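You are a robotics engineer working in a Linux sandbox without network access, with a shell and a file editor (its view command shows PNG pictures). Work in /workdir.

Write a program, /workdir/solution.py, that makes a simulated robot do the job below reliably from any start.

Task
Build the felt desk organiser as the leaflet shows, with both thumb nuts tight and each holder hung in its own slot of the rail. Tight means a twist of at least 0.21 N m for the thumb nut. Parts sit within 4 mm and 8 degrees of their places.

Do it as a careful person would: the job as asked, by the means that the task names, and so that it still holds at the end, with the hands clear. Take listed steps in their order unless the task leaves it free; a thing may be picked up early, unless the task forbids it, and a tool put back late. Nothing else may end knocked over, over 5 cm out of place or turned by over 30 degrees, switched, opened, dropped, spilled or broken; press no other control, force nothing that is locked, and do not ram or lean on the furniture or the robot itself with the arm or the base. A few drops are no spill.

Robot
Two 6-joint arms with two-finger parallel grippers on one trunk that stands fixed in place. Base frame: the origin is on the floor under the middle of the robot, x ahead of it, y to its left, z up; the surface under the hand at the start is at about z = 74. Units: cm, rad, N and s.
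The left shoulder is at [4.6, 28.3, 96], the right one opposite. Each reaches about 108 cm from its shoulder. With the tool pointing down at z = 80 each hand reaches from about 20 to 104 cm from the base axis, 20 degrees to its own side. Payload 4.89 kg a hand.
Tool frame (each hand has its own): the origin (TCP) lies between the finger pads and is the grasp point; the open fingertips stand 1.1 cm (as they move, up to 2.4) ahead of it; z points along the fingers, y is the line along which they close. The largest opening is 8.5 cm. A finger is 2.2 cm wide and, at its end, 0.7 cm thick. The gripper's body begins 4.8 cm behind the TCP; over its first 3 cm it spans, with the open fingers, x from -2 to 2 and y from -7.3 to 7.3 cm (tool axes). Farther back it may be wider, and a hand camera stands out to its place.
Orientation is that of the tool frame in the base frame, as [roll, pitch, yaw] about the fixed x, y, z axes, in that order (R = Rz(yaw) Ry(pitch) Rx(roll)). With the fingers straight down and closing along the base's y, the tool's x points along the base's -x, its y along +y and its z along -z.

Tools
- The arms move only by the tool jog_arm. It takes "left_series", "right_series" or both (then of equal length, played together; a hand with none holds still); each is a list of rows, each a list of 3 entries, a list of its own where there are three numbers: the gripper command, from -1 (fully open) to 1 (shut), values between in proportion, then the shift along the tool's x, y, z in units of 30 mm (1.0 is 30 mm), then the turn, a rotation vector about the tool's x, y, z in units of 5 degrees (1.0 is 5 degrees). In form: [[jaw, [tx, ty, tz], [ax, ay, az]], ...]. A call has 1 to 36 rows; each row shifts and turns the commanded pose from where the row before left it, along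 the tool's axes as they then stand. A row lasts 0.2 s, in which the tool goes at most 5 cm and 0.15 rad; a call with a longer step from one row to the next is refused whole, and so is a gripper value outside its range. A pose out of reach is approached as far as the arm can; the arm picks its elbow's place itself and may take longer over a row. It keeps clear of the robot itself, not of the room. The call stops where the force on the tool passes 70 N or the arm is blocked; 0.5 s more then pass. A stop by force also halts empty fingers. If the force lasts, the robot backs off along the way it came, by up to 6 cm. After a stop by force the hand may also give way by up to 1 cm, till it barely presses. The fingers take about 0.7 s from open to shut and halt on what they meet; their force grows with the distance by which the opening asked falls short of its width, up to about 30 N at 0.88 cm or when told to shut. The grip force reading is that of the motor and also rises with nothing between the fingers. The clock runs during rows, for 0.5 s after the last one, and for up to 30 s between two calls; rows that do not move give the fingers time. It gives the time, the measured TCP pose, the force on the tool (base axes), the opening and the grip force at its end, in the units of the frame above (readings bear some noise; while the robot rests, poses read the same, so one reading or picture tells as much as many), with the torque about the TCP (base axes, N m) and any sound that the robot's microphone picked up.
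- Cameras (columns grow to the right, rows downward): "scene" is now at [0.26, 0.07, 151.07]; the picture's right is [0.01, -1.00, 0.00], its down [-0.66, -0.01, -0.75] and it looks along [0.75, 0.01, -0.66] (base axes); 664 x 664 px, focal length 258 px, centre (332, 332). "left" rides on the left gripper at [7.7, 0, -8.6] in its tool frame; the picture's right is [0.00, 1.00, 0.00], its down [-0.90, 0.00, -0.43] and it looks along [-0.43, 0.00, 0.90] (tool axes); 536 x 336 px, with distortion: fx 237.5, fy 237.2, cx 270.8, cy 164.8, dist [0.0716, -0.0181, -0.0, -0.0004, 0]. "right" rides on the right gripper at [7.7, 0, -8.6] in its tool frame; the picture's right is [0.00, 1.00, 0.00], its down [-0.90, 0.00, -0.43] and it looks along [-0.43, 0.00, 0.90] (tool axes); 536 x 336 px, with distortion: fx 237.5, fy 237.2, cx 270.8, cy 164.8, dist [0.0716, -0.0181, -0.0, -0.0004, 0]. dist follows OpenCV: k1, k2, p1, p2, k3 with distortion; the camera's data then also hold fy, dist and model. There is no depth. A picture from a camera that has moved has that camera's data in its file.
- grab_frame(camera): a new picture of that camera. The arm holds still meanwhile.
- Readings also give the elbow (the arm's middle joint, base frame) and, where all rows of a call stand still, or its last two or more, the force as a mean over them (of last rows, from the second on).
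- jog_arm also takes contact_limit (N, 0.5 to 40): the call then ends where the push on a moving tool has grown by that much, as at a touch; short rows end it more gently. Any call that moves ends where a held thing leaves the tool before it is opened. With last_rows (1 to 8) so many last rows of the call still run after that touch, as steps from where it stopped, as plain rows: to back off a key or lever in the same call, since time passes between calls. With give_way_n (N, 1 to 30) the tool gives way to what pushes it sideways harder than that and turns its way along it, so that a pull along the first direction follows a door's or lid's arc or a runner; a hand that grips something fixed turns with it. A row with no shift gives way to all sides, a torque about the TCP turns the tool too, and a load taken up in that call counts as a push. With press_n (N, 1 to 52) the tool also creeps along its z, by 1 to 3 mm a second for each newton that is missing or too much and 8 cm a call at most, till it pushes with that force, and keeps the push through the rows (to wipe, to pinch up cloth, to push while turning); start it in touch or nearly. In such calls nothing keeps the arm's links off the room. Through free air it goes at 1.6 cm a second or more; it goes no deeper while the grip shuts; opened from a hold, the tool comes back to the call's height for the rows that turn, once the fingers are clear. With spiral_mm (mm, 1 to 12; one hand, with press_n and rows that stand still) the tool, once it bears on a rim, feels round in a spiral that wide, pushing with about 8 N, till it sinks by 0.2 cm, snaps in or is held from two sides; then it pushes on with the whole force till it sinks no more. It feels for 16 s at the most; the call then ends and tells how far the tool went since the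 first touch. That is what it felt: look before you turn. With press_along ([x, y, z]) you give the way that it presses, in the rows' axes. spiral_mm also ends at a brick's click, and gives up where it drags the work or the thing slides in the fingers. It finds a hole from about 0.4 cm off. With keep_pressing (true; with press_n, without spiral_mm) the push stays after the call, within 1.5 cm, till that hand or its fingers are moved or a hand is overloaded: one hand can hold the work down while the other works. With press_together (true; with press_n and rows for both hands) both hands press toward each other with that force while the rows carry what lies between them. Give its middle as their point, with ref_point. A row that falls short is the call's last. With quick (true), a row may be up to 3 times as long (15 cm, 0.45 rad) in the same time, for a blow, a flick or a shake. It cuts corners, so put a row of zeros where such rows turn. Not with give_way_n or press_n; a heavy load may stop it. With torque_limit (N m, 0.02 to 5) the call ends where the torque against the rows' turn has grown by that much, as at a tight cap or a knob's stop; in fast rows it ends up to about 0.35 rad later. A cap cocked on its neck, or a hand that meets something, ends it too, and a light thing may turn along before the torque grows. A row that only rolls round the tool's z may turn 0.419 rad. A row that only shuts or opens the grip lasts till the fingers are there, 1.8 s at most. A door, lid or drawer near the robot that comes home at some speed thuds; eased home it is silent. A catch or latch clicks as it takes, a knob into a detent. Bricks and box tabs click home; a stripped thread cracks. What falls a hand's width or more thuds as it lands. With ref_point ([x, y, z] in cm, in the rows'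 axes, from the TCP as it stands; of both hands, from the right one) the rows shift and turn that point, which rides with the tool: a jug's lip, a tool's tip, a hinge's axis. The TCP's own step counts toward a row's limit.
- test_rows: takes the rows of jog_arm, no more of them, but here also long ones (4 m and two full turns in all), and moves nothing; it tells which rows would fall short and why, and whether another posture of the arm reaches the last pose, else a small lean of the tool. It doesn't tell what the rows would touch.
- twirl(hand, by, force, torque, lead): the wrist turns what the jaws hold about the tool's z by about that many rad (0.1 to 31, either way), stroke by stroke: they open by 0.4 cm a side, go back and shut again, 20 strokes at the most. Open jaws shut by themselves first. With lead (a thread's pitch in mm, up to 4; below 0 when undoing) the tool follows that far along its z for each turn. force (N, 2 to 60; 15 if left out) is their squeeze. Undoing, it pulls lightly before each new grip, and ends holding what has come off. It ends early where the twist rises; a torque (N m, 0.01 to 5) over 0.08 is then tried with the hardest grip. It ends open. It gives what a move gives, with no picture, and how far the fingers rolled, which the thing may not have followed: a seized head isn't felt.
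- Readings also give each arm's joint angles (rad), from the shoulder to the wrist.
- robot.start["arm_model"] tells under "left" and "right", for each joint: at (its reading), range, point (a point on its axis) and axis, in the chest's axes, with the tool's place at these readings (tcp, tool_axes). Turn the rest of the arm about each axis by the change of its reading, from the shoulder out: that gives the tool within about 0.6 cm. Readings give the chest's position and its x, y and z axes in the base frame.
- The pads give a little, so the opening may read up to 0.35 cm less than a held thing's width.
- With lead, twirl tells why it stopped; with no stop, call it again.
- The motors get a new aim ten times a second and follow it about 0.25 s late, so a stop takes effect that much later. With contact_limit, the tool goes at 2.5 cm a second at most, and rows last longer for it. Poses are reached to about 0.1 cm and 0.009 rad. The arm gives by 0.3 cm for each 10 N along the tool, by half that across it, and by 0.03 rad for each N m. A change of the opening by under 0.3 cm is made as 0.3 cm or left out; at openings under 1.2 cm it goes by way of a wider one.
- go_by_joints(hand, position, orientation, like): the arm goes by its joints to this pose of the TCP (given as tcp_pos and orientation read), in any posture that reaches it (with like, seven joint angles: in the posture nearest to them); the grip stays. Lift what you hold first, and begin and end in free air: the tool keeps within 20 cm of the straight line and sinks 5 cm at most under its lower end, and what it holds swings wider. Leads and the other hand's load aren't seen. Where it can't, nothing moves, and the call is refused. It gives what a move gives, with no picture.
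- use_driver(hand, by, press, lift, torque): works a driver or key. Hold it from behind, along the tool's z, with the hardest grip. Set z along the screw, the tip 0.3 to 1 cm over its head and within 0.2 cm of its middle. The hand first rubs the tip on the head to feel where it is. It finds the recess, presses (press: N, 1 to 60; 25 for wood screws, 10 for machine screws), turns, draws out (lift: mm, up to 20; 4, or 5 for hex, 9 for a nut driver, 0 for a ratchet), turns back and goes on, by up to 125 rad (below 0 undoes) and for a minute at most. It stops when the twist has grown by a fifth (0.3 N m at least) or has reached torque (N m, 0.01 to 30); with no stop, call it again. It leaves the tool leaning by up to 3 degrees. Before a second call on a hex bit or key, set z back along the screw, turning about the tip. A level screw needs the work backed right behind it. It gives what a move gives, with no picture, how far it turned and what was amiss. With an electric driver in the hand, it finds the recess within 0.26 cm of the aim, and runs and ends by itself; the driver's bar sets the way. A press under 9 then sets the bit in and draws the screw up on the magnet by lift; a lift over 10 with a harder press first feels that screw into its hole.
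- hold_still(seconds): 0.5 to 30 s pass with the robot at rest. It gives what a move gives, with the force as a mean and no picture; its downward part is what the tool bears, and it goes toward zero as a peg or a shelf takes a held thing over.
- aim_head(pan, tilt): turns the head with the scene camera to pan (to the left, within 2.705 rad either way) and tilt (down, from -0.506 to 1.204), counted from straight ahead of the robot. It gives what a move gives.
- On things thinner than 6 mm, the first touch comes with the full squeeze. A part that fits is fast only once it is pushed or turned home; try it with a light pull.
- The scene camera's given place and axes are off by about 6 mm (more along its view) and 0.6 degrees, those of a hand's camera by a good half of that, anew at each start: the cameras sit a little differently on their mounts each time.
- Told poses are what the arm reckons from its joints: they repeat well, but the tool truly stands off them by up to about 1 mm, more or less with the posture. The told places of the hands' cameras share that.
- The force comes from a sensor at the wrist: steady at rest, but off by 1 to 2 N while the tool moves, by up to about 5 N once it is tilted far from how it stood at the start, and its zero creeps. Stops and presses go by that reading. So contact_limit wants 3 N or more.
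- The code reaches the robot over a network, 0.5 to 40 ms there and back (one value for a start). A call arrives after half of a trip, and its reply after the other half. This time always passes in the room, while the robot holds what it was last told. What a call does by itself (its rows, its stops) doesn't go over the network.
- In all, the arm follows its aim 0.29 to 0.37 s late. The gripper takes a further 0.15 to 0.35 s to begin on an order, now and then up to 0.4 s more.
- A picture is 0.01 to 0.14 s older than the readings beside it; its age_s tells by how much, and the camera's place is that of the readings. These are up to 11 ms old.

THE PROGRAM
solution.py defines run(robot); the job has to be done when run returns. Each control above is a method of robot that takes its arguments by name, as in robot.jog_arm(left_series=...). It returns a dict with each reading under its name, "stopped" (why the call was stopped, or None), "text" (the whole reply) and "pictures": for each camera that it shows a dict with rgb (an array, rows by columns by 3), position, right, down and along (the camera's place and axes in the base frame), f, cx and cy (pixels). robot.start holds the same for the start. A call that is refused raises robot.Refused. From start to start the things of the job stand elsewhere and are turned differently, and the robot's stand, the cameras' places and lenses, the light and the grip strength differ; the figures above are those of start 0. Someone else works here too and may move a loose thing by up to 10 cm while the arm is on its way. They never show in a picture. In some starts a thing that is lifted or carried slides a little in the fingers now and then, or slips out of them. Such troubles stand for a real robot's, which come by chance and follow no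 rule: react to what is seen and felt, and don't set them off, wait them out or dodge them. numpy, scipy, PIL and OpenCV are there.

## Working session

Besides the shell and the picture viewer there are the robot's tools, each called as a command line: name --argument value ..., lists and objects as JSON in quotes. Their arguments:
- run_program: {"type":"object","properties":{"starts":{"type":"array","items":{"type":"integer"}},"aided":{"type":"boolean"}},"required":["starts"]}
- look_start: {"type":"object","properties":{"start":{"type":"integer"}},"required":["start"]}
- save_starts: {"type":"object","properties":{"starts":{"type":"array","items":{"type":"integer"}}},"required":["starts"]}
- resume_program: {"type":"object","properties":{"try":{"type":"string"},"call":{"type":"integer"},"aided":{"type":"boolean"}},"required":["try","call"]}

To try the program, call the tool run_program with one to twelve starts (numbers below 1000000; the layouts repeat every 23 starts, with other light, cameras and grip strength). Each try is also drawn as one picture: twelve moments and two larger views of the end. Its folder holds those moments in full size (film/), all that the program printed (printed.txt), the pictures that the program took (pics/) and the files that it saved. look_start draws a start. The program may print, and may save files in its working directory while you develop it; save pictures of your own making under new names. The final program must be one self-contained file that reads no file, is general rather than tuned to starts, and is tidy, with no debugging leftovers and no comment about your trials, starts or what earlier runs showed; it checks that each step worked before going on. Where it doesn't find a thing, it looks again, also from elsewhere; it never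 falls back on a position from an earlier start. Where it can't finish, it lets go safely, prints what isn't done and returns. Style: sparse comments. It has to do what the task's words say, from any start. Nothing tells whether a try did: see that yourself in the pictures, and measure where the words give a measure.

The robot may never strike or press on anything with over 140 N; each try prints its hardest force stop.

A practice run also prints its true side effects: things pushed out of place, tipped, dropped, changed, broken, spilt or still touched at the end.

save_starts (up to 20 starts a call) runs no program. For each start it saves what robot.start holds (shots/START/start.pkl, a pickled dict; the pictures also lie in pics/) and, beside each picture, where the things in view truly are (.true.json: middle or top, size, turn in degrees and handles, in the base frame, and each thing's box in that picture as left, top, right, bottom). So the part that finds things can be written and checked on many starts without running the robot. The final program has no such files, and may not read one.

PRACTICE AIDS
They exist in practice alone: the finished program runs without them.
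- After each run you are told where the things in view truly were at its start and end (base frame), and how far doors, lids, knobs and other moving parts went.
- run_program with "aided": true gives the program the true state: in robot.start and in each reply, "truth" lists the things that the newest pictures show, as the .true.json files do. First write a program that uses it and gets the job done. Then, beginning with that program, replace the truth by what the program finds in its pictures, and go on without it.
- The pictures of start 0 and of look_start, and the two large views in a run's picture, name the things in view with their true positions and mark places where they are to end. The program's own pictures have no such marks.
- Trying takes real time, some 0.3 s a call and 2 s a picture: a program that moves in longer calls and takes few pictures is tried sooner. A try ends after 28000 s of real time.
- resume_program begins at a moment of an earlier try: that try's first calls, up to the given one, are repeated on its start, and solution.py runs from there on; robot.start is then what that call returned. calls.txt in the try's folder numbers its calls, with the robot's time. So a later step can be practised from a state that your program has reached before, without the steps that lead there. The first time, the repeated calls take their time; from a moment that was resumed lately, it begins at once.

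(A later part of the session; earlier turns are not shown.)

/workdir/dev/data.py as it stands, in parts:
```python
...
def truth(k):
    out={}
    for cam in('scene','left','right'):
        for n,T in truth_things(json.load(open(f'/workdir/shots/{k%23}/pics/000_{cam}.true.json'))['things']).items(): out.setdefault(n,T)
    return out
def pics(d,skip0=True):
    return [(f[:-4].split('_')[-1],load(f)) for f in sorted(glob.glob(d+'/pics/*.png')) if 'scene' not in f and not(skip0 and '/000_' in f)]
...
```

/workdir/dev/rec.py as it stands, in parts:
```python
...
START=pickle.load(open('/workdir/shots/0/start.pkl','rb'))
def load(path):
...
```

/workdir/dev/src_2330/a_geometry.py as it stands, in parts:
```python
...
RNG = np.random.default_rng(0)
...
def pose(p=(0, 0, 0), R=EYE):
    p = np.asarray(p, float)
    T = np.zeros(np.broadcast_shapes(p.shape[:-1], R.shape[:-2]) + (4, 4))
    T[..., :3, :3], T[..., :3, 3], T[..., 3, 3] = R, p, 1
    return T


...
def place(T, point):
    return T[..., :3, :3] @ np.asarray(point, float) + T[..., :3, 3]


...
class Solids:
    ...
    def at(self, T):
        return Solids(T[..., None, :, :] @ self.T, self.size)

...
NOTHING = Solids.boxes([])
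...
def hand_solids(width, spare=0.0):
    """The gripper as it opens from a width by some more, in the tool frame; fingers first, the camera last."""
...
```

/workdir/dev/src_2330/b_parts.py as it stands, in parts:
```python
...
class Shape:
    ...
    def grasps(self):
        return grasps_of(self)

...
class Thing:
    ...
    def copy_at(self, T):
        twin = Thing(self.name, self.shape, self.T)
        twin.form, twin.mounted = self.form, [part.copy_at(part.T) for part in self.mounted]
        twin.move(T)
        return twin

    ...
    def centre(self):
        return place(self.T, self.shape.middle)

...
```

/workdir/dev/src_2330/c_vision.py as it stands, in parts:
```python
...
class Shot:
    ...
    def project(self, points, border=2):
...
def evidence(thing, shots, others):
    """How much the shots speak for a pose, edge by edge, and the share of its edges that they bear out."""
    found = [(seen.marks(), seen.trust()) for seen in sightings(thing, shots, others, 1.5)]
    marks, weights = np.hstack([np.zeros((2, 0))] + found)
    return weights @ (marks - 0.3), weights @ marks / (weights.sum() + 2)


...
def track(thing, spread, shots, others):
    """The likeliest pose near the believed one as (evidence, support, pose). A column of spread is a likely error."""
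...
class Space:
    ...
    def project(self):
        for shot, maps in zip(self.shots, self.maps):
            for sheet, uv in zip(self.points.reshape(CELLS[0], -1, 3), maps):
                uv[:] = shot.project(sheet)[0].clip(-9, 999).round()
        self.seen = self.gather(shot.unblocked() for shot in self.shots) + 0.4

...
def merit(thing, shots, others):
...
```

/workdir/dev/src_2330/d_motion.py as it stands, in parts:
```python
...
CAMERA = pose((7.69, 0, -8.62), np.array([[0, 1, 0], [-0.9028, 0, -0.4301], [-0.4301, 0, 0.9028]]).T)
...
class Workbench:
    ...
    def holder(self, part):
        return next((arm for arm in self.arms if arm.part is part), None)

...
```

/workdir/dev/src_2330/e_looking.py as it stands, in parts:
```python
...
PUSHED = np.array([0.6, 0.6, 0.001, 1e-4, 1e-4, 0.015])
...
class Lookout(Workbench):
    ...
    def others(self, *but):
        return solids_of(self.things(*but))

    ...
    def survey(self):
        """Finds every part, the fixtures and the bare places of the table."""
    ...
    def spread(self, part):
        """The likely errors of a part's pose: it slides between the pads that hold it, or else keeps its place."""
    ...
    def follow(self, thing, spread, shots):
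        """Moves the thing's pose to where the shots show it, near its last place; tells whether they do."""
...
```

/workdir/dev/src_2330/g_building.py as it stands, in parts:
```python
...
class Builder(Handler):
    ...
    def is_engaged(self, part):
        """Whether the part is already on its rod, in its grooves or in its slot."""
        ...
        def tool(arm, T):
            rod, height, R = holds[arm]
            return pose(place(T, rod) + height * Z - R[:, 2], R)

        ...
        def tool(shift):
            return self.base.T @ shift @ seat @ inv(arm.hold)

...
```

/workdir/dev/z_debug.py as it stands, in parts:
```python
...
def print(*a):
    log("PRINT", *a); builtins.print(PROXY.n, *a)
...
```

View /workdir/view/a.png

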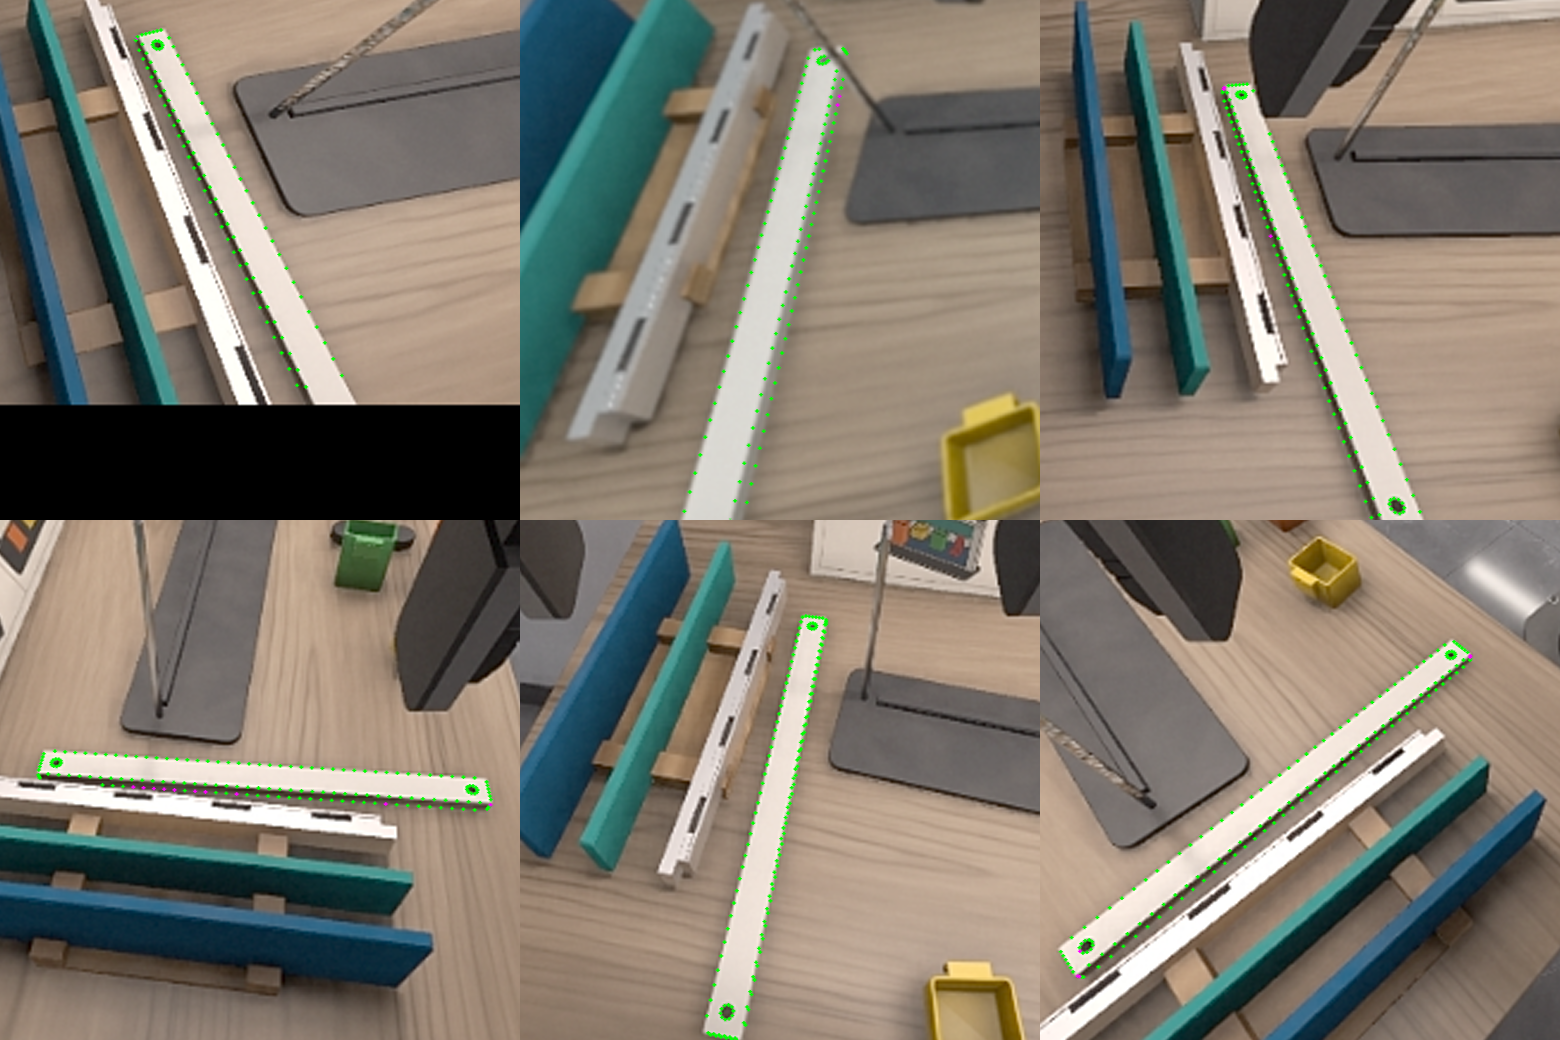

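```bash
cd /workdir/dev; export OMP_NUM_THREADS=1 OPENBLAS_NUM_THREADS=1; nproc; cat > bar156b.py <<'E'
import sys,glob,time
from rec import *
d='../runs/041_start156'
class R: start=START
b=Builder(R); cams={'left':b.left.camera,'right':b.right.camera}
shots={}
for name,p in pics(d)[:95]:
    u,_,vt=np.linalg.svd(np.array([p[k] for k in('right','down','along')]).T); T=pose(p['position'],u@vt)@inv(CAMERA)
    s=Shot(p,cams[name],hand_solids(8.5)[:-1].at(T)); s.tool=T; shots[p['file'].split('/')[-1][:-4]]=s
for k in ('311_left','315_left','327_left','349_left'): print(k,shots[k].tool[:3,3].round(2),shots[k].tool[:3,2].round(2))
bar=b.parts['top bar']; bar.T=truth(156)['top bar']
for k in ('311_left','315_left'):
    print(k,[round(evidence(bar.copy_at(pose(dx*X)@bar.T),[shots[k]],NOTHING)[0],1) for dx in np.arange(-6,6.1,.5)])
E
python bar156b.py; cat > seeds.py <<'E'
import sys,glob,time
from rec import *
def run(d,seeds):
    class R: start=START
    k=int(d.split('start')[1].split('/')[0]); tr=truth(k)
    for seed in seeds:
        sol.RNG.bit_generator.state=np.random.default_rng(seed).bit_generator.state
        b=Builder(R); cams={'left':b.left.camera,'right':b.right.camera}
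        shots=[]
        for name,p in pics(d)[:12]:
            u,_,vt=np.linalg.svd(np.array([p[k] for k in('right','down','along')]).T); T=pose(p['position'],u@vt)@inv(CAMERA)
            shots.append(Shot(p,cams[name],hand_solids(8.5)[:-1].at(T)))
        b.overview=lambda: shots
        asked=[]; b.confirm=lambda p,*a:(asked.append(p.name),1)[1]; b.locate=lambda *a:None
        t=time.time(); b.survey()
        print(d[-12:],seed,asked,[(n,round(float(norm((p.centre()-place(tr[n],p.shape.middle))[:2])),1),round(float(merit(p,p.shots,b.others(p))),2)) for n,p in b.parts.items() if p.shape.radius>12 and n in tr and p.T is not None],round(time.time()-t),flush=True)
if __name__=='__main__': run(sys.argv[1],map(int,sys.argv[2:]))
E
for s in "1 2" "3 4" "5 6" "7 8"; do python seeds.py ../runs/041_start156 $s & done; wait
```

```text
1
311_left [71.98 10.38 86.61] [ 0.26  0.   -0.97]
315_left [74.54 10.35 76.82] [ 0.26 -0.   -0.97]
327_left [80.9  -2.65 96.32] [ 0.09 -0.24 -0.97]
349_left [80.72 -2.62 96.19] [ 0.09 -0.25 -0.96]
311_left [np.float64(-4.1), np.float64(-4.5), np.float64(-3.7), np.float64(-3.7), np.float64(-3.6), np.float64(-3.4), np.float64(-3.6), np.float64(-3.4), np.float64(-1.4), np.float64(-0.7), np.float64(-1.4), np.float64(1.6), np.float64(-0.7), np.float64(-1.3), np.float64(-1.5), np.float64(-3.5), np.float64(-4.7), np.float64(-5.5), np.float64(-6.2), np.float64(-4.8), np.float64(-5.6), np.float64(-4.2), np.float64(-4.1), np.float64(-5.2), np.float64(-3.7)]
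315_left [np.float64(-3.5), np.float64(-3.4), np.float64(-3.4), np.float64(-3.5), np.float64(-3.3), np.float64(-3.4), np.float64(-3.5), np.float64(-3.4), np.float64(-3.5), np.float64(-3.4), np.float64(-3.4), np.float64(-4.7), np.float64(-5.7), np.float64(-5.8), np.float64(-7.6), np.float64(-7.6), np.float64(-9.0), np.float64(-8.7), np.float64(-8.9), np.float64(-8.9), np.float64(-8.5), np.float64(-8.5), np.float64(-8.2), np.float64(-7.9), np.float64(-8.3)]
041_start156 7 [] [('base', 0.0, 0.73), ('wide panel', 0.1, 0.78), ('narrow panel', 0.1, 0.83), ('top bar', 0.1, 0.86), ('rail', 0.1, 0.82)] 99
041_start156 1 [] [('base', 0.0, 0.73), ('wide panel', 0.1, 0.78), ('narrow panel', 0.1, 0.83), ('top bar', 0.1, 0.86), ('rail', 0.1, 0.82)] 99
041_start156 5 [] [('base', 0.0, 0.73), ('wide panel', 0.1, 0.78), ('narrow panel', 0.1, 0.83), ('top bar', 0.1, 0.86), ('rail', 0.1, 0.82)] 101
041_start156 3 [] [('base', 0.0, 0.73), ('wide panel', 0.1, 0.78), ('narrow panel', 0.1, 0.83), ('top bar', 0.1, 0.86), ('rail', 0.1, 0.82)] 104
041_start156 8 [] [('base', 0.0, 0.73), ('wide panel', 0.1, 0.78), ('narrow panel', 0.1, 0.83), ('top bar', 0.1, 0.86), ('rail', 0.1, 0.82)] 102
041_start156 6 [] [('base', 0.0, 0.73), ('wide panel', 0.1, 0.78), ('narrow panel', 0.1, 0.83), ('top bar', 0.1, 0.86), ('rail', 0.1, 0.82)] 101
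041_start156 2 [] [('base', 0.0, 0.73), ('wide panel', 0.1, 0.78), ('narrow panel', 0.1, 0.83), ('top bar', 0.1, 0.86), ('rail', 0.1, 0.82)] 105
041_start156 4 [] [('base', 0.0, 0.73), ('wide panel', 0.1, 0.78), ('narrow panel', 0.1, 0.83), ('top bar', 0.1, 0.86), ('rail', 0.1, 0.82)] 101
```

```bash
cd /workdir/dev; export OMP_NUM_THREADS=1 OPENBLAS_NUM_THREADS=1; cat >> bar156b.py <<'E'
def hit(s,u,v,z):
    xs=np.mgrid[55:110:.05,-30:30:.1].reshape(2,-1).T; P=np.c_[xs,np.full(len(xs),z)]
    uv,ok=s.project(P); return P[np.argmin(norm(uv-(u,v),axis=1)+1e3*~ok)]
print(hit(shots['311_left'],274,31,75),hit(shots['311_left'],272,263,75),hit(shots['315_left'],279,317,75))
print(np.unique(bar.shape.grasps.T[:,0,3].round(1)))
z=shots['327_left'].tool[2,3]-76.82+75
print(hit(shots['327_left'],275,315,z),shots['327_left'].tool[:3,3])
E
python bar156b.py | tail -3
```

```text
  6.3  6.4  6.5  7.   7.5  7.6  7.7  7.9  8.   8.3  8.4  8.6  8.7  8.8
  8.9  9.2  9.3]
[ 86.45       -17.3         94.50074757] [80.90363102 -2.64624499 96.32074757]
```

```bash
cd /workdir/dev; export OMP_NUM_THREADS=1 OPENBLAS_NUM_THREADS=1; python bar156b.py | sed -n 7p | cut -c1-200; grep -n "ROD\b" src/b_parts.py | head -3; cat ../runs/041_start156/printed.txt | head; sed -n '/^def bar_shape/,/^def /p' src/b_parts.py
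```

```text
[66.  10.6 75. ] [97.1 10.7 75. ] [90.65 11.1  75.  ]
5:ROD, PLATE, RIB, POST_TOP, ROD_TOP = 15.55, 0.9, 1.5, 16.2, 18.1
127:    rods = [(x - 0.3, x + 0.3, -0.3, 0.3, PLATE - 0.3, ROD_TOP, 0.3) for x in (-ROD, ROD)]
128:    edges = [block(*plate, 1.0), block(*rib)] + [line((x, 0, PLATE + 0.3), (x, 0, 17), 0.29) for x in (-ROD, ROD)]
the top bar did not go in
the top bar did not go in
the top bar did not go in
the top bar did not go in
the top bar did not go in
the top bar did not go in
the top bar did not go in
the top bar did not go in
the top bar did not go in
the top bar did not go down
def bar_shape():
    box = (-16.7, 16.7, -1.1, 1.1, 0, 1)
    holes = [ring(x, 0, z, 0.37) for x in (-ROD, ROD) for z in (-0.001, 1.001)]
    grips = [(1, (-1.1, 1.1), [(-16.7, 16.7, 0, 1)], list(product(ALONG, [0.5]))),
             (2, (0, 1), [(-16.7, 16.7, -1.1, 1.1)], list(product(ALONG, [0])))]
    return Shape("white", [box], [block(*box)] + holes, grips, HALF_TURNS)


SLOTS = {"cable hook": 10.15, "marker pocket": 3.38, "clip dish": -3.38, "pen cup": -10.15}


def rail_shape():
```

```bash
cd /workdir; sed -n 80,140p dev/z_debug.py; ls runs/*/*.pkl | sed 's|.*/||; s|_[0-9]*.pkl||' | sort | uniq -c; for r in $(ls runs | tail -60); do n=$(ls runs/$r | grep -c "^rf_\|^refit_"); [ $n -gt 0 ] && echo -n "$r:$n "; done
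```

```text
        r = super().is_in(arm, part)
        if FORCE_PULL and r and part.name in SLOTS: log("PULL", part.name, s.is_caught(arm, -s.base.T[:3, 1]))
        return r
    def refit(s, part, shots, with_base=False, doubt=None):
        T0, B0 = part.T, s.base.T
        record(s, "refit", part, shots, with_base=with_base, doubt=doubt)
        SEEN.clear()
        v = super().refit(part, shots, with_base, doubt)
        extra = f" base moved {r_(s.base.T[:3,3]-B0[:3,3])} {apart(B0,s.base.T)[1]:.2f}deg{vs_truth(s.base)} off {r_(s.offset(part)[0])} {s.offset(part)[1]:.1f}" if with_base else ""
        log(f"refit {part.name} n{len(shots)} seen {r_(SEEN)} moved {r_(part.centre()-place(T0,part.shape.middle))} {apart(T0,part.T)[1]:.1f}deg{vs_truth(part)}{extra}")
        overlay(shots, [part] + [s.base] * with_base, s.others(part, *[s.base] * with_base), part.centre(), part.name, part.shape.radius + 3)
        return v
    def jog(s, paths, **k):
        r = super().jog(paths, **k)
        if r == "it fell short":
            for a, p in paths.items(): log("SHORT", a.name, r_(p[-1][:3, 3]), r_(a.T[:3, 3]), r_(a.posture(p[-1])[:2]), "")
        return r
    def confirm(s, part, leaning=False):
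        T0 = part.T
        ok = super().confirm(part, leaning)
        record(s, "confirm", part, part.shots[:8], leaning=leaning, T0=T0)
        log(f"confirm {part.name} {ok:.2f} leaning {leaning} at {r_(part.centre(),1)} merit {merit(part, part.shots[:2], s.others(part)):.2f}{vs_truth(part)}")
        overlay(part.shots[:2], [part], s.others(part), part.centre(), "c_" + part.name, part.shape.radius + 3)
        return ok
    def advance(s, plan):
        if plan.step:
            arm, g, act, _ = plan.step; T = plan.part.T @ plan.grasps.T[g]
            log(f"plan {plan.part.name} {arm.name} {act} cost {plan.cost:.1f} tool z{r_(T[:3,2])} x{r_(T[:3,0])} at {r_(plan.grasps.T[g][:3,3],1)}")
        return super().advance(plan)
    def survey(s):
        if RESUME:
            st = pickle.load(open(RESUME, "rb")); PROXY.n = 0
            for n, (T, lost) in st["parts"].items(): s.parts[n].T, s.parts[n].lost = T, lost
            s.base.mounted = [s.parts[n] for n in st["mounted"]]; s.tight = {s.parts[n] for n in st.get("tight", ["first nut", "second nut"])}
            s.fixtures = [Thing(n, {"leaflet": LEAFLET, "peg holder": PEG_HOLDER, "slotted holder": SLOTTED_HOLDER}.get(n) or fixture_shape(b), T) for n, T, b in st["fixtures"]]
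            s.table, s.bare, s.site, s.unknown = st["table"], st["bare"], st["site"], BEYOND
            for a, (e, w, asked, part, hold, span, *_) in zip(s.arms, st["arms"]):
                a.camera.error, a.camera.wood, a.asked, a.part, a.hold, a.span = e, w, asked, s.parts.get(part), hold, span
            return
        super().survey()
        log("survey", [(t.name, r_(t.centre(), 0)) for t in s.fixtures], [r_(a.camera.error, 3) for a in s.arms])
        for p in s.parts.values(): log(f"  {p.name} {r_(p.centre(),1)} merit {merit(p, p.shots, s.others(p)):.2f}{vs_truth(p)}")
    def prepare(s):
        return True if s.base.mounted else super().prepare()
    def persist(s, step, *needed):
        def w():
            pickle.dump(state(s), open(f"st_{PROXY.n:04d}.pkl", "wb"))
            return step()
        return super().persist(w, *needed)
_Builder, _run = Builder, run
def run(robot):
    global PROXY, Builder
    PROXY, Builder = Proxy(robot), Debug
    t0, c0 = time.time(), time.process_time()
    try: _run(PROXY)
    except Exception: log(traceback.format_exc()); builtins.print(traceback.format_exc()[-900:])
    builtins.print(f"calls {PROXY.n} clock {PROXY.clock:.0f} wall {time.time()-t0:.0f} cpu {time.process_time()-c0:.0f} MB {__import__('resource').getrusage(0).ru_maxrss//1024}")
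_te = Debug.tell_ends
def _tell(s, post):
    T0 = post.T; SEEN.clear(); _te(s, post); log("tell_ends", len(post.shots), r_(SEEN), "flipped" if T0[:3,2] @ post.T[:3,2] < 0 else "kept", vs_truth(post))
    record(s, "ends", post, post.shots[:2], T0=T0)
     21 close
    154 confirm
      4 ends
      1 probe.pkl
     10 rec.pkl
   4350 refit
   1151 st
      1 x
035_start102:88 035_start103:90 035_start105:79 035_start107:73 035_start108:76 035_start113:83 035_start94:76 035_start98:67 035_start99:71 036_start116:75 036_start123:81 036_start124:79 036_start127:79 036_start129:83 036_start130:72 036_start131:77 036_start132:83 036_start134:79 036_start136:79 038_start115:24 038_start121:26 039_start115:82 039_start121:72 039_start125:112 
```

```bash
cd /workdir/dev; export OMP_NUM_THREADS=1 OPENBLAS_NUM_THREADS=1; cat > sweep.py <<'E'
import sys,glob,time,re
from rec import *
rng=np.random.default_rng(0)
cases=[]
for r in sorted(glob.glob('../runs/03[69]_*')):
    for l in open(r+'/log.txt'):
        m=re.match(r'# (\d+) refit (wide panel|narrow panel|rail|top bar) n([2-9]) ',l)
        if m and 'base moved' in l: cases.append(f'{r[8:]}/refit_{int(m[1]):04d}.pkl')
print(len(cases))
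ds=np.arange(-11,11.05,.125)
def sweep(t,shots,others): return np.array([evidence(t.copy_at(t.T@pose(d*X)),shots,others)[0] for d in ds])
t0=time.time()
for f in rng.permutation(cases):
    if time.time()-t0>330: break
    s,part,shots,st=load(f)
    if not s.holder(part): continue
    s.follow(s.base,np.diag(PUSHED),shots); others=s.others(part); sp=s.spread(part)
    w,seen,T=track(part,sp,shots,others); good=part.copy_at(T); e0=evidence(good,shots,others)[0]
    t1=time.time(); e=sweep(good,shots,others); t1=time.time()-t1
    far=abs(ds)>.6; out=f'{f[4:]:28} {part.name:13} n{len(shots)} eng{int(s.is_engaged(part))} e0 {e0:5.1f} false {e[far].max()-e0:5.1f}@{ds[far][e[far].argmax()]:5.1f} t{t1:.1f}'
    d=rng.choice((-1,1))*rng.uniform(2,9); bad=part.copy_at(part.T@pose(d*X))
    w,seen,T=track(bad,sp,shots,others); bad=part.copy_at(T); e1=evidence(bad,shots,others)[0]; e=sweep(bad,shots,others)
    fin=bad.copy_at(bad.T@pose(ds[e.argmax()]*X)); w2,seen2,T2=track(fin,sp,shots,others); fin2=part.copy_at(T2)
    print(out,f'| d {d:5.1f} seen {seen:.2f} err {norm(bad.centre()-good.centre()):4.1f} gain {e.max()-e1:5.1f} err {norm(fin.centre()-good.centre()):4.1f} then gain {evidence(fin2,shots,others)[0]-e1:5.1f} err {norm(fin2.centre()-good.centre()):4.1f}',flush=True)
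E
python sweep.py
```

```text
161
start116/refit_0347.pkl      top bar       n2 eng1 e0  17.2 false  -2.7@  1.5 t0.3 | d  -5.8 seen 0.55 err  5.6 gain   6.7 err  2.2 then gain   7.0 err  2.2
start121/refit_0327.pkl      rail          n3 eng0 e0  28.7 false  -8.4@  0.8 t0.5 | d   8.5 seen 0.31 err  8.6 gain  24.6 err  0.1 then gain  27.7 err  0.0
start115/refit_0353.pkl      top bar       n3 eng0 e0  29.4 false -15.9@ -0.8 t0.4 | d  -2.3 seen 0.47 err  1.5 gain  16.5 err  0.1 then gain  17.0 err  0.0
start131/refit_0287.pkl      narrow panel  n3 eng0 e0  21.3 false  -4.3@ -0.8 t0.5 | d   6.3 seen 0.56 err  6.2 gain   6.6 err  0.0 then gain   7.5 err  0.0
start125/refit_0316.pkl      narrow panel  n3 eng0 e0  18.7 false  -5.6@ -1.6 t0.5 | d   2.2 seen 0.55 err  2.2 gain   4.9 err  0.0 then gain   6.8 err  0.0
start132/refit_0227.pkl      wide panel    n3 eng0 e0  20.7 false  -6.1@ -2.4 t0.4 | d   2.1 seen 0.55 err  1.8 gain   8.2 err  0.0 then gain   8.7 err  0.0
start131/refit_0250.pkl      rail          n3 eng0 e0  28.4 false  -1.7@  2.6 t0.5 | d   7.3 seen 0.43 err  7.3 gain   7.0 err  0.1 then gain  13.3 err  0.0
start115/refit_0254.pkl      wide panel    n2 eng1 e0   8.9 false   3.0@  0.9 t0.3 | d  -8.5 seen 0.44 err  8.6 gain   6.3 err  0.9 then gain   6.8 err  0.9
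start131/refit_0301.pkl      narrow panel  n2 eng1 e0   9.0 false   2.8@ -1.2 t0.3 | d   2.5 seen 0.57 err  2.4 gain   2.6 err  1.3 then gain   2.8 err  1.3
start129/refit_0346.pkl      wide panel    n2 eng1 e0   6.7 false   1.8@  1.1 t0.3 | d  -2.5 seen 0.42 err  2.4 gain   5.3 err  1.2 then gain   6.4 err  1.2
start134/refit_0310.pkl      narrow panel  n3 eng0 e0  17.7 false  -3.4@ -0.6 t0.4 | d   4.4 seen 0.53 err  4.6 gain   4.9 err  0.1 then gain   7.1 err  0.0
start130/refit_0283.pkl      narrow panel  n2 eng1 e0   8.4 false   2.7@  0.9 t0.3 | d  -8.8 seen 0.36 err  8.9 gain   7.6 err  0.8 then gain   8.1 err  0.9
start136/refit_0352.pkl      top bar       n3 eng0 e0  33.8 false -16.4@  1.5 t0.4 | d  -5.9 seen 0.47 err  6.0 gain   4.3 err  0.0 then gain  19.4 err  0.0
start125/refit_0366.pkl      top bar       n2 eng1 e0  13.5 false  -3.9@ -1.9 t0.3 | d   3.7 seen 0.47 err  3.6 gain   4.2 err  0.0 then gain   4.9 err  0.0
start125/refit_0330.pkl      narrow panel  n2 eng1 e0   6.5 false   2.1@ -0.8 t0.3 | d  -8.2 seen 0.51 err  8.0 gain   4.6 err  0.7 then gain   5.1 err  0.7
start134/refit_0362.pkl      top bar       n2 eng1 e0  17.4 false  -2.8@ -1.0 t0.3 | d  -2.9 seen 0.54 err  3.0 gain   2.8 err  0.8 then gain   4.3 err  1.0
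start132/refit_0280.pkl      rail          n2 eng1 e0  24.9 false  -5.5@  1.0 t0.4 | d  -4.0 seen 0.57 err  4.1 gain   0.0 err  2.7 then gain   1.1 err  2.7
start121/refit_0419.pkl      top bar       n2 eng1 e0  15.5 false  -2.7@ -2.4 t0.3 | d   5.9 seen 0.45 err  5.9 gain   6.9 err  0.0 then gain   8.2 err  0.0
start130/refit_0270.pkl      narrow panel  n3 eng0 e0  15.9 false  -3.6@ -4.9 t0.4 | d   7.7 seen 0.40 err  7.7 gain  10.6 err  0.0 then gain  11.0 err  0.0
start123/refit_0265.pkl      rail          n2 eng1 e0  17.9 false  -3.3@ -1.0 t0.4 | d  -4.0 seen 0.62 err  2.7 gain   0.0 err  2.7 then gain   0.9 err  2.7
start129/refit_0331.pkl      wide panel    n3 eng0 e0  13.0 false  -8.1@ -1.9 t0.4 | d   4.9 seen 0.27 err  4.9 gain  11.5 err  0.0 then gain  14.1 err  0.0
start134/refit_0324.pkl      narrow panel  n2 eng1 e0   8.5 false   1.4@ -0.9 t0.3 | d  -6.4 seen 0.57 err  6.4 gain   2.6 err  1.5 then gain   2.1 err  1.4
start136/refit_0251.pkl      wide panel    n2 eng1 e0   8.1 false   2.1@  0.6 t0.3 | d   8.7 seen 0.54 err  8.7 gain   3.5 err  1.3 then gain   3.9 err  1.3
start130/refit_0319.pkl      top bar       n2 eng1 e0  22.8 false  -7.4@  1.4 t0.3 | d   5.9 seen 0.48 err  6.0 gain   9.0 err  0.0 then gain  13.4 err  0.0
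start125/refit_0279.pkl      rail          n3 eng0 e0  26.2 false -10.4@  6.8 t0.5 | d  -6.2 seen 0.46 err  6.7 gain   9.0 err  0.0 then gain   8.4 err  0.0
start123/refit_0227.pkl      wide panel    n2 eng1 e0   7.7 false   2.1@  1.6 t0.3 | d  -3.0 seen 0.60 err  3.2 gain   3.3 err  0.5 then gain   3.2 err  0.5
start127/refit_0251.pkl      narrow panel  n3 eng0 e0  15.3 false  -9.7@  2.8 t0.5 | d   4.8 seen 0.40 err  4.5 gain   2.5 err  0.2 then gain  10.3 err  0.1
start125/refit_0354.pkl      top bar       n3 eng0 e0  28.4 false -13.6@ -0.8 t0.5 | d  -2.3 seen 0.46 err  1.5 gain  11.3 err  0.1 then gain  15.0 err  0.0
start136/refit_0366.pkl      top bar       n2 eng1 e0  20.1 false  -1.9@  0.6 t0.3 | d   7.8 seen 0.64 err  7.7 gain   4.0 err  0.2 then gain   4.9 err  0.2
start116/refit_0229.pkl      wide panel    n2 eng1 e0   6.2 false   2.1@ -1.4 t0.3 | d   7.8 seen 0.38 err  7.8 gain   4.9 err  1.3 then gain   5.3 err  1.3
start132/refit_0267.pkl      rail          n3 eng0 e0  35.9 false  -8.2@  0.9 t0.5 | d  -2.1 seen 0.56 err  2.2 gain   9.6 err  0.0 then gain  13.7 err  0.0
start130/refit_0233.pkl      rail          n3 eng0 e0  36.3 false -11.4@  0.9 t0.5 | d  -2.6 seen 0.57 err  2.1 gain   3.4 err  0.1 then gain  12.1 err  0.1
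start115/refit_0367.pkl      top bar       n2 eng1 e0  15.8 false  -3.3@ -1.6 t0.3 | d  -6.6 seen 0.52 err  6.6 gain   2.7 err  0.1 then gain   6.6 err  0.0
start127/refit_0214.pkl      rail          n3 eng0 e0  29.9 false -13.0@  0.8 t0.5 | d   6.9 seen 0.34 err  6.7 gain  22.9 err  0.0 then gain  25.0 err  0.0
start127/refit_0349.pkl      top bar       n3 eng0 e0  25.2 false -13.4@ -0.8 t0.4 | d  -8.6 seen 0.38 err  8.5 gain   0.0 err  8.5 then gain   0.3 err  8.4
start127/refit_0189.pkl      wide panel    n2 eng1 e0   6.8 false   0.3@  0.6 t0.3 | d   8.1 seen 0.32 err  7.7 gain   5.8 err  0.2 then gain   5.7 err  0.2
start115/refit_0278.pkl      rail          n3 eng0 e0  27.9 false  -6.7@  0.9 t0.5 | d  -2.4 seen 0.48 err  2.3 gain   8.4 err  0.0 then gain  12.2 err  0.0
start125/refit_0255.pkl      wide panel    n2 eng1 e0  11.4 false   1.3@ -1.0 t0.3 | d  -5.0 seen 0.50 err  5.2 gain   4.2 err  1.0 then gain   3.8 err  1.0
start130/refit_0307.pkl      top bar       n3 eng0 e0  38.7 false -16.8@  0.8 t0.5 | d  -5.4 seen 0.50 err  5.6 gain  17.0 err  0.0 then gain  21.0 err  0.0
start127/refit_0175.pkl      wide panel    n3 eng0 e0  20.8 false -12.7@  1.1 t0.4 | d  -7.4 seen 0.24 err  7.4 gain  12.4 err  0.1 then gain  18.3 err  0.0
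start127/refit_0384.pkl      top bar       n2 eng1 e0  22.6 false  -6.9@ -0.8 t0.3 | d   4.2 seen 0.51 err  4.5 gain   7.3 err  0.3 then gain  11.2 err  0.1
start132/refit_0243.pkl      wide panel    n2 eng1 e0   7.6 false   1.3@  1.0 t0.3 | d   8.0 seen 0.59 err  8.1 gain   3.3 err  1.0 then gain   3.4 err  1.0
start131/refit_0336.pkl      top bar       n2 eng1 e0  25.4 false  -8.7@  0.8 t0.3 | d  -8.2 seen 0.54 err  8.1 gain  11.2 err  0.0 then gain  14.3 err  0.0
start116/refit_0331.pkl      top bar       n3 eng0 e0  25.6 false -13.6@  0.8 t0.5 | d  -4.4 seen 0.40 err  4.4 gain  16.2 err  0.1 then gain  16.8 err  0.0
start124/refit_0322.pkl      top bar       n2 eng1 e0  21.7 false  -7.0@ -1.9 t0.3 | d   9.0 seen 0.46 err  9.0 gain  11.7 err  0.0 then gain  13.4 err  0.0
start124/refit_0235.pkl      rail          n3 eng0 e0  22.1 false  -7.4@ -0.6 t0.4 | d   3.3 seen 0.47 err  3.3 gain   6.5 err  0.0 then gain  10.3 err  0.0
start124/refit_0210.pkl      wide panel    n2 eng1 e0   8.6 false   1.5@ -0.9 t0.3 | d  -8.2 seen 0.44 err  7.9 gain   5.5 err  0.7 then gain   5.6 err  0.7
start127/refit_0264.pkl      narrow panel  n2 eng1 e0   8.3 false   2.8@ -1.2 t0.3 | d  -6.7 seen 0.50 err  6.9 gain   4.4 err  1.3 then gain   4.6 err  1.3
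start127/refit_0227.pkl      rail          n2 eng1 e0  19.7 false  -6.1@  0.9 t0.4 | d   8.7 seen 0.47 err  8.6 gain   7.0 err  0.0 then gain   8.3 err  0.0
start121/refit_0340.pkl      rail          n2 eng1 e0  15.8 false  -3.9@ -2.2 t0.4 | d   7.2 seen 0.41 err  7.3 gain   6.4 err  0.2 then gain   8.9 err  0.0
start136/refit_0289.pkl      rail          n2 eng1 e0  20.0 false  -4.7@ -2.6 t0.4 | d   8.0 seen 0.36 err  7.8 gain  11.0 err  0.1 then gain  17.9 err  0.0
start123/refit_0342.pkl      top bar       n2 eng1 e0  21.3 false  -7.6@ -0.8 t0.3 | d   3.0 seen 0.65 err  2.9 gain   6.2 err  0.0 then gain   8.4 err  0.0
start123/refit_0304.pkl      narrow panel  n2 eng1 e0   4.9 false   1.7@  0.6 t0.3 | d  -6.7 seen 0.29 err  6.7 gain   5.8 err  0.6 then gain   7.3 err  0.6
start121/refit_0289.pkl      wide panel    n3 eng0 e0  17.4 false -11.4@  2.1 t0.4 | d  -3.2 seen 0.38 err  2.8 gain   9.6 err  0.1 then gain  12.7 err  0.0
start121/refit_0303.pkl      wide panel    n2 eng1 e0  10.5 false   1.8@ -0.6 t0.3 | d   4.8 seen 0.48 err  4.8 gain   6.1 err  1.3 then gain   6.6 err  1.2
start134/refit_0286.pkl      rail          n2 eng1 e0  19.9 false  -3.0@  1.8 t0.4 | d   5.9 seen 0.45 err  5.8 gain   6.3 err  0.0 then gain   9.0 err  0.0
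start132/refit_0343.pkl      top bar       n3 eng0 e0  33.0 false -15.6@ -1.6 t0.4 | d   6.0 seen 0.39 err  6.0 gain  18.4 err  0.0 then gain  24.9 err  0.0
start116/refit_0269.pkl      rail          n2 eng1 e0  16.6 false  -1.3@  0.8 t0.3 | d   5.7 seen 0.41 err  5.4 gain   6.3 err  1.1 then gain   6.7 err  1.1
start115/refit_0292.pkl      rail          n2 eng1 e0  18.4 false  -4.7@ -2.6 t0.4 | d  -5.7 seen 0.46 err  6.6 gain   6.7 err  0.3 then gain   7.5 err  0.3
start129/refit_0370.pkl      rail          n3 eng0 e0  26.1 false  -9.4@  0.8 t0.5 | d  -8.9 seen 0.41 err  8.9 gain   6.8 err  0.0 then gain  15.6 err  0.0
start115/refit_0329.pkl      narrow panel  n2 eng1 e0   8.7 false   1.1@ -0.8 t0.3 | d  -6.0 seen 0.46 err  5.9 gain   4.7 err  0.2 then gain   4.9 err  0.2
start116/refit_0254.pkl      rail          n3 eng0 e0  25.7 false  -9.8@ -0.6 t0.5 | d  -7.4 seen 0.43 err  6.8 gain  10.8 err  0.0 then gain  12.5 err  0.0
start132/refit_0359.pkl      top bar       n2 eng1 e0  20.1 false  -4.5@ -0.6 t0.3 | d  -8.8 seen 0.65 err  8.7 gain   5.9 err  0.0 then gain   7.0 err  0.0
start125/refit_0292.pkl      rail          n2 eng1 e0  18.2 false  -3.4@ -0.8 t0.3 | d   4.2 seen 0.57 err  3.9 gain   1.6 err  0.1 then gain   1.4 err  0.1
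start123/refit_0252.pkl      rail          n3 eng0 e0  29.4 false  -5.3@ -2.6 t0.5 | d   3.3 seen 0.55 err  2.6 gain   3.6 err  0.1 then gain   6.1 err  0.0
start136/refit_0275.pkl      rail          n3 eng0 e0  27.6 false  -8.7@  1.1 t0.5 | d  -3.4 seen 0.57 err  4.1 gain   1.1 err  2.1 then gain   1.2 err  2.1
start124/refit_0272.pkl      narrow panel  n3 eng0 e0  21.0 false  -6.1@ -0.8 t0.4 | d   6.0 seen 0.52 err  6.0 gain   9.8 err  0.0 then gain  10.2 err  0.0
start130/refit_0209.pkl      wide panel    n2 eng1 e0   8.2 false   2.7@  1.1 t0.3 | d   8.7 seen 0.51 err  8.7 gain   3.9 err  0.9 then gain   3.8 err  0.8
start134/refit_0248.pkl      wide panel    n2 eng1 e0   9.0 false   1.7@  0.8 t0.3 | d   2.5 seen 0.61 err  2.8 gain   2.5 err  0.4 then gain   2.5 err  0.4
start131/refit_0263.pkl      rail          n2 eng1 e0  13.8 false   2.0@  2.4 t0.3 | d   7.2 seen 0.41 err  6.8 gain   7.8 err  2.4 then gain   7.5 err  2.4
start124/refit_0248.pkl      rail          n2 eng1 e0  16.6 false  -4.2@ -0.6 t0.3 | d  -3.2 seen 0.54 err  2.7 gain   0.1 err  2.7 then gain   1.3 err  2.6
start123/refit_0289.pkl      narrow panel  n3 eng0 e0  16.0 false  -5.0@  0.8 t0.4 | d   2.4 seen 0.52 err  2.3 gain   6.6 err  0.0 then gain   6.7 err  0.0
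start116/refit_0293.pkl      narrow panel  n3 eng0 e0  18.2 false  -7.3@ -0.9 t0.4 | d  -7.1 seen 0.35 err  7.1 gain  13.3 err  0.0 then gain  15.0 err  0.0
start130/refit_0193.pkl      wide panel    n3 eng0 e0  20.3 false -13.4@ -0.6 t0.5 | d  -4.8 seen 0.35 err  4.5 gain  12.9 err  0.1 then gain  17.0 err  0.0
start134/refit_0348.pkl      top bar       n3 eng0 e0  34.7 false -17.5@  1.4 t0.4 | d  -8.1 seen 0.42 err  8.4 gain  15.4 err  0.1 then gain  26.6 err  0.0
start124/refit_0196.pkl      wide panel    n3 eng0 e0  16.7 false  -6.7@ -0.8 t0.4 | d  -8.4 seen 0.29 err  8.5 gain  15.5 err  0.0 then gain  16.6 err  0.0
start123/refit_0328.pkl      top bar       n3 eng0 e0  26.3 false -13.7@  1.5 t0.4 | d  -7.4 seen 0.37 err  7.6 gain  15.5 err  0.1 then gain  21.2 err  0.0
start121/refit_0364.pkl      narrow panel  n3 eng0 e0  16.6 false  -6.9@  0.8 t0.4 | d   2.9 seen 0.52 err  2.6 gain   7.5 err  0.1 then gain   7.6 err  0.1
start115/refit_0316.pkl      narrow panel  n3 eng0 e0  15.3 false -11.5@  0.6 t0.4 | d   2.5 seen 0.41 err  2.0 gain   8.1 err  0.1 then gain   9.7 err  0.1
start136/refit_0313.pkl      narrow panel  n3 eng0 e0  16.1 false  -2.1@ -0.9 t0.4 | d  -8.1 seen 0.37 err  8.2 gain  13.6 err  0.1 then gain  15.0 err  0.1
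start127/refit_0335.pkl      top bar       n3 eng0 e0  26.5 false -20.0@ -1.1 t0.4 | d  -6.4 seen 0.43 err  6.4 gain   3.7 err  0.3 then gain  17.0 err  0.1
start116/refit_0213.pkl      wide panel    n3 eng0 e0  21.3 false -10.1@  0.8 t0.4 | d   3.1 seen 0.40 err  3.0 gain  12.8 err  0.0 then gain  14.7 err  0.0
start129/refit_0460.pkl      top bar       n3 eng0 e0  27.2 false -14.8@  0.9 t0.4 | d  -6.7 seen 0.34 err  6.7 gain  20.6 err  0.0 then gain  23.9 err  0.0
start121/refit_0377.pkl      narrow panel  n2 eng1 e0   9.0 false   0.6@  0.9 t0.3 | d  -7.0 seen 0.37 err  6.6 gain   5.4 err  0.9 then gain   6.7 err  0.9
start127/refit_0283.pkl      narrow panel  n2 eng1 e0   7.1 false   1.3@ -1.1 t0.3 | d  -5.2 seen 0.39 err  5.2 gain   4.3 err  1.0 then gain   5.2 err  0.9
start131/refit_0325.pkl      top bar       n3 eng0 e0  34.7 false -16.6@  0.8 t0.4 | d   7.5 seen 0.42 err  7.4 gain  20.7 err  0.0 then gain  27.6 err  0.0
start129/refit_0470.pkl      top bar       n2 eng1 e0  16.8 false  -3.3@  3.1 t0.3 | d   2.6 seen 0.63 err  2.9 gain   1.7 err  0.0 then gain   3.4 err  0.0
start115/refit_0238.pkl      wide panel    n3 eng0 e0  17.3 false  -6.2@ -0.6 t0.4 | d  -3.4 seen 0.47 err  3.3 gain   9.4 err  0.0 then gain   9.8 err  0.0
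start134/refit_0234.pkl      wide panel    n3 eng0 e0  16.6 false  -3.8@  1.4 t0.4 | d   7.7 seen 0.37 err  7.7 gain  10.1 err  0.0 then gain  11.6 err  0.0
start127/refit_0358.pkl      top bar       n3 eng0 e0  26.7 false -18.7@ -5.5 t0.4 | d   8.9 seen 0.35 err  8.8 gain   2.4 err  4.6 then gain   6.9 err  4.5
start132/refit_0319.pkl      narrow panel  n2 eng1 e0   8.7 false   1.9@  0.9 t0.3 | d  -3.3 seen 0.54 err  3.3 gain   1.6 err  2.1 then gain   3.0 err  2.1
start121/refit_0401.pkl      top bar       n3 eng0 e0  28.1 false  -9.6@ -0.8 t0.4 | d  -7.6 seen 0.36 err  7.5 gain  18.4 err  0.1 then gain  21.6 err  0.0
start129/refit_0447.pkl      top bar       n3 eng0 e0  29.3 false -14.9@  1.2 t0.4 | d   5.4 seen 0.43 err  4.9 gain  16.9 err  0.1 then gain  18.7 err  0.0
start123/refit_0212.pkl      wide panel    n3 eng0 e0  13.7 false  -8.9@ -3.6 t0.4 | d   6.2 seen 0.28 err  6.0 gain  13.3 err  0.0 then gain  15.4 err  0.0
start129/refit_0383.pkl      rail          n2 eng1 e0  17.0 false  -6.6@  2.0 t0.4 | d   6.6 seen 0.40 err  6.5 gain   8.0 err  0.0 then gain  10.1 err  0.0
start129/refit_0407.pkl      narrow panel  n3 eng0 e0  18.0 false  -2.9@  0.8 t0.4 | d  -2.5 seen 0.57 err  2.5 gain   5.8 err  0.0 then gain   6.5 err  0.0
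start125/refit_0239.pkl      wide panel    n3 eng0 e0  12.4 false  -5.3@ -0.6 t0.4 | d   7.8 seen 0.38 err  7.7 gain   6.6 err  0.0 then gain   7.9 err  0.0
start124/refit_0286.pkl      narrow panel  n2 eng1 e0   5.9 false  -0.2@ -0.9 t0.3 | d  -4.3 seen 0.52 err  4.3 gain   2.8 err  0.3 then gain   3.2 err  0.3
start134/refit_0273.pkl      rail          n3 eng0 e0  31.8 false -10.0@ -2.4 t0.5 | d  -9.0 seen 0.48 err  8.7 gain   2.3 err  0.1 then gain  12.7 err  0.0
start131/refit_0210.pkl      wide panel    n3 eng0 e0  21.3 false  -3.5@ -0.8 t0.4 | d  -5.4 seen 0.46 err  5.4 gain  11.3 err  0.0 then gain  12.0 err  0.0
start116/refit_0307.pkl      narrow panel  n2 eng1 e0  10.1 false   1.3@ -0.8 t0.3 | d   5.0 seen 0.45 err  5.5 gain   4.7 err  0.5 then gain   4.7 err  0.5
start130/refit_0246.pkl      rail          n2 eng1 e0  22.3 false  -7.2@ -1.0 t0.4 | d  -2.6 seen 0.51 err  2.7 gain   6.9 err  0.0 then gain   8.3 err  0.0
start136/refit_0236.pkl      wide panel    n3 eng0 e0  21.2 false  -7.3@ -0.9 t0.5 | d   7.0 seen 0.36 err  6.8 gain  18.1 err  0.1 then gain  19.3 err  0.1
start131/refit_0226.pkl      wide panel    n2 eng1 e0  12.4 false   2.2@  0.6 t0.3 | d  -7.6 seen 0.57 err  7.6 gain   6.6 err  0.8 then gain   6.3 err  0.8
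start136/refit_0328.pkl      narrow panel  n2 eng1 e0   8.0 false   0.3@ -0.6 t0.3 | d   4.3 seen 0.42 err  4.2 gain   2.9 err  0.7 then gain   5.0 err  0.7
start129/refit_0420.pkl      narrow panel  n2 eng1 e0   8.0 false   0.9@  1.1 t0.3 | d   3.6 seen 0.48 err  3.5 gain   4.1 err  0.3 then gain   4.3 err  0.2
start124/refit_0310.pkl      top bar       n3 eng0 e0  41.5 false -20.5@  0.8 t0.5 | d   4.5 seen 0.42 err  4.4 gain  25.4 err  0.1 then gain  30.5 err  0.0
start132/refit_0304.pkl      narrow panel  n3 eng0 e0  18.0 false  -3.3@  0.6 t0.4 | d   5.8 seen 0.41 err  5.6 gain  10.9 err  0.0 then gain  10.9 err  0.0
```

```bash
cd /workdir/dev; export OMP_NUM_THREADS=1 OPENBLAS_NUM_THREADS=1; cat > sweep1.py <<'E'
import sys,glob,time,re
from rec import *
rng=np.random.default_rng(0)
cases=[]
for r in sorted(glob.glob('../runs/03[569]_*')):
    for l in open(r+'/log.txt'):
        m=re.match(r'# (\d+) refit (wide panel|narrow panel|rail|top bar) n1 ',l)
        if m and 'base moved' not in l: cases.append(f'{r[8:]}/refit_{int(m[1]):04d}.pkl')
print(len(cases))
ds=np.arange(-11,11.05,.125)
def sweep(t,shots,others): return np.array([evidence(t.copy_at(t.T@pose(d*X)),shots,others)[0] for d in ds])
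t0=time.time(); R={}
for f in rng.permutation(cases):
    if time.time()-t0>200: break
    s,part,shots,st=load(f)
    if s.holder(part) or s.is_engaged(part): continue
    others=s.others(part); sp=s.spread(part)
    w,seen,T=track(part,sp,shots,others); good=part.copy_at(T); e=sweep(good,shots,others)
    far=abs(ds)>1.2; false=e[far].max()-e[~far].max()
    d=rng.choice((-1,1))*rng.uniform(3,9); bad=part.copy_at(part.T@pose(d*X))
    w,seen,T=track(bad,sp,shots,others); bad=part.copy_at(T); e=sweep(bad,shots,others)
    R.setdefault(part.name,[]).append((false,e[far].max()-e[~far].max(),seen))
for n,v in R.items():
    v=np.array(v); print(n,len(v),'false',np.percentile(v[:,0],[10,50,90,97,100]).round(1),'true',np.percentile(v[:,1],[0,10,25,50,75,90]).round(1),'passes as seen',(v[:,2]>.33).mean().round(2))
E
python sweep1.py
```

```text
192
wide panel 46 false [-0.   0.   0.7  0.9  1. ] true [-0.7  0.   0.   0.7  1.2  2. ] passes as seen 1.0
narrow panel 46 false [-0.8  0.   0.5  1.   1.1] true [0.  0.  0.1 0.8 1.3 2.1] passes as seen 1.0
rail 48 false [-5.2 -1.5  1.3  2.4  4.3] true [-1.2 -0.   0.9  2.7  4.1  5.9] passes as seen 0.96
top bar 48 false [-4.6 -0.   0.   0.   0. ] true [-0.   0.   0.   1.3  5.8  8.5] passes as seen 0.94
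```

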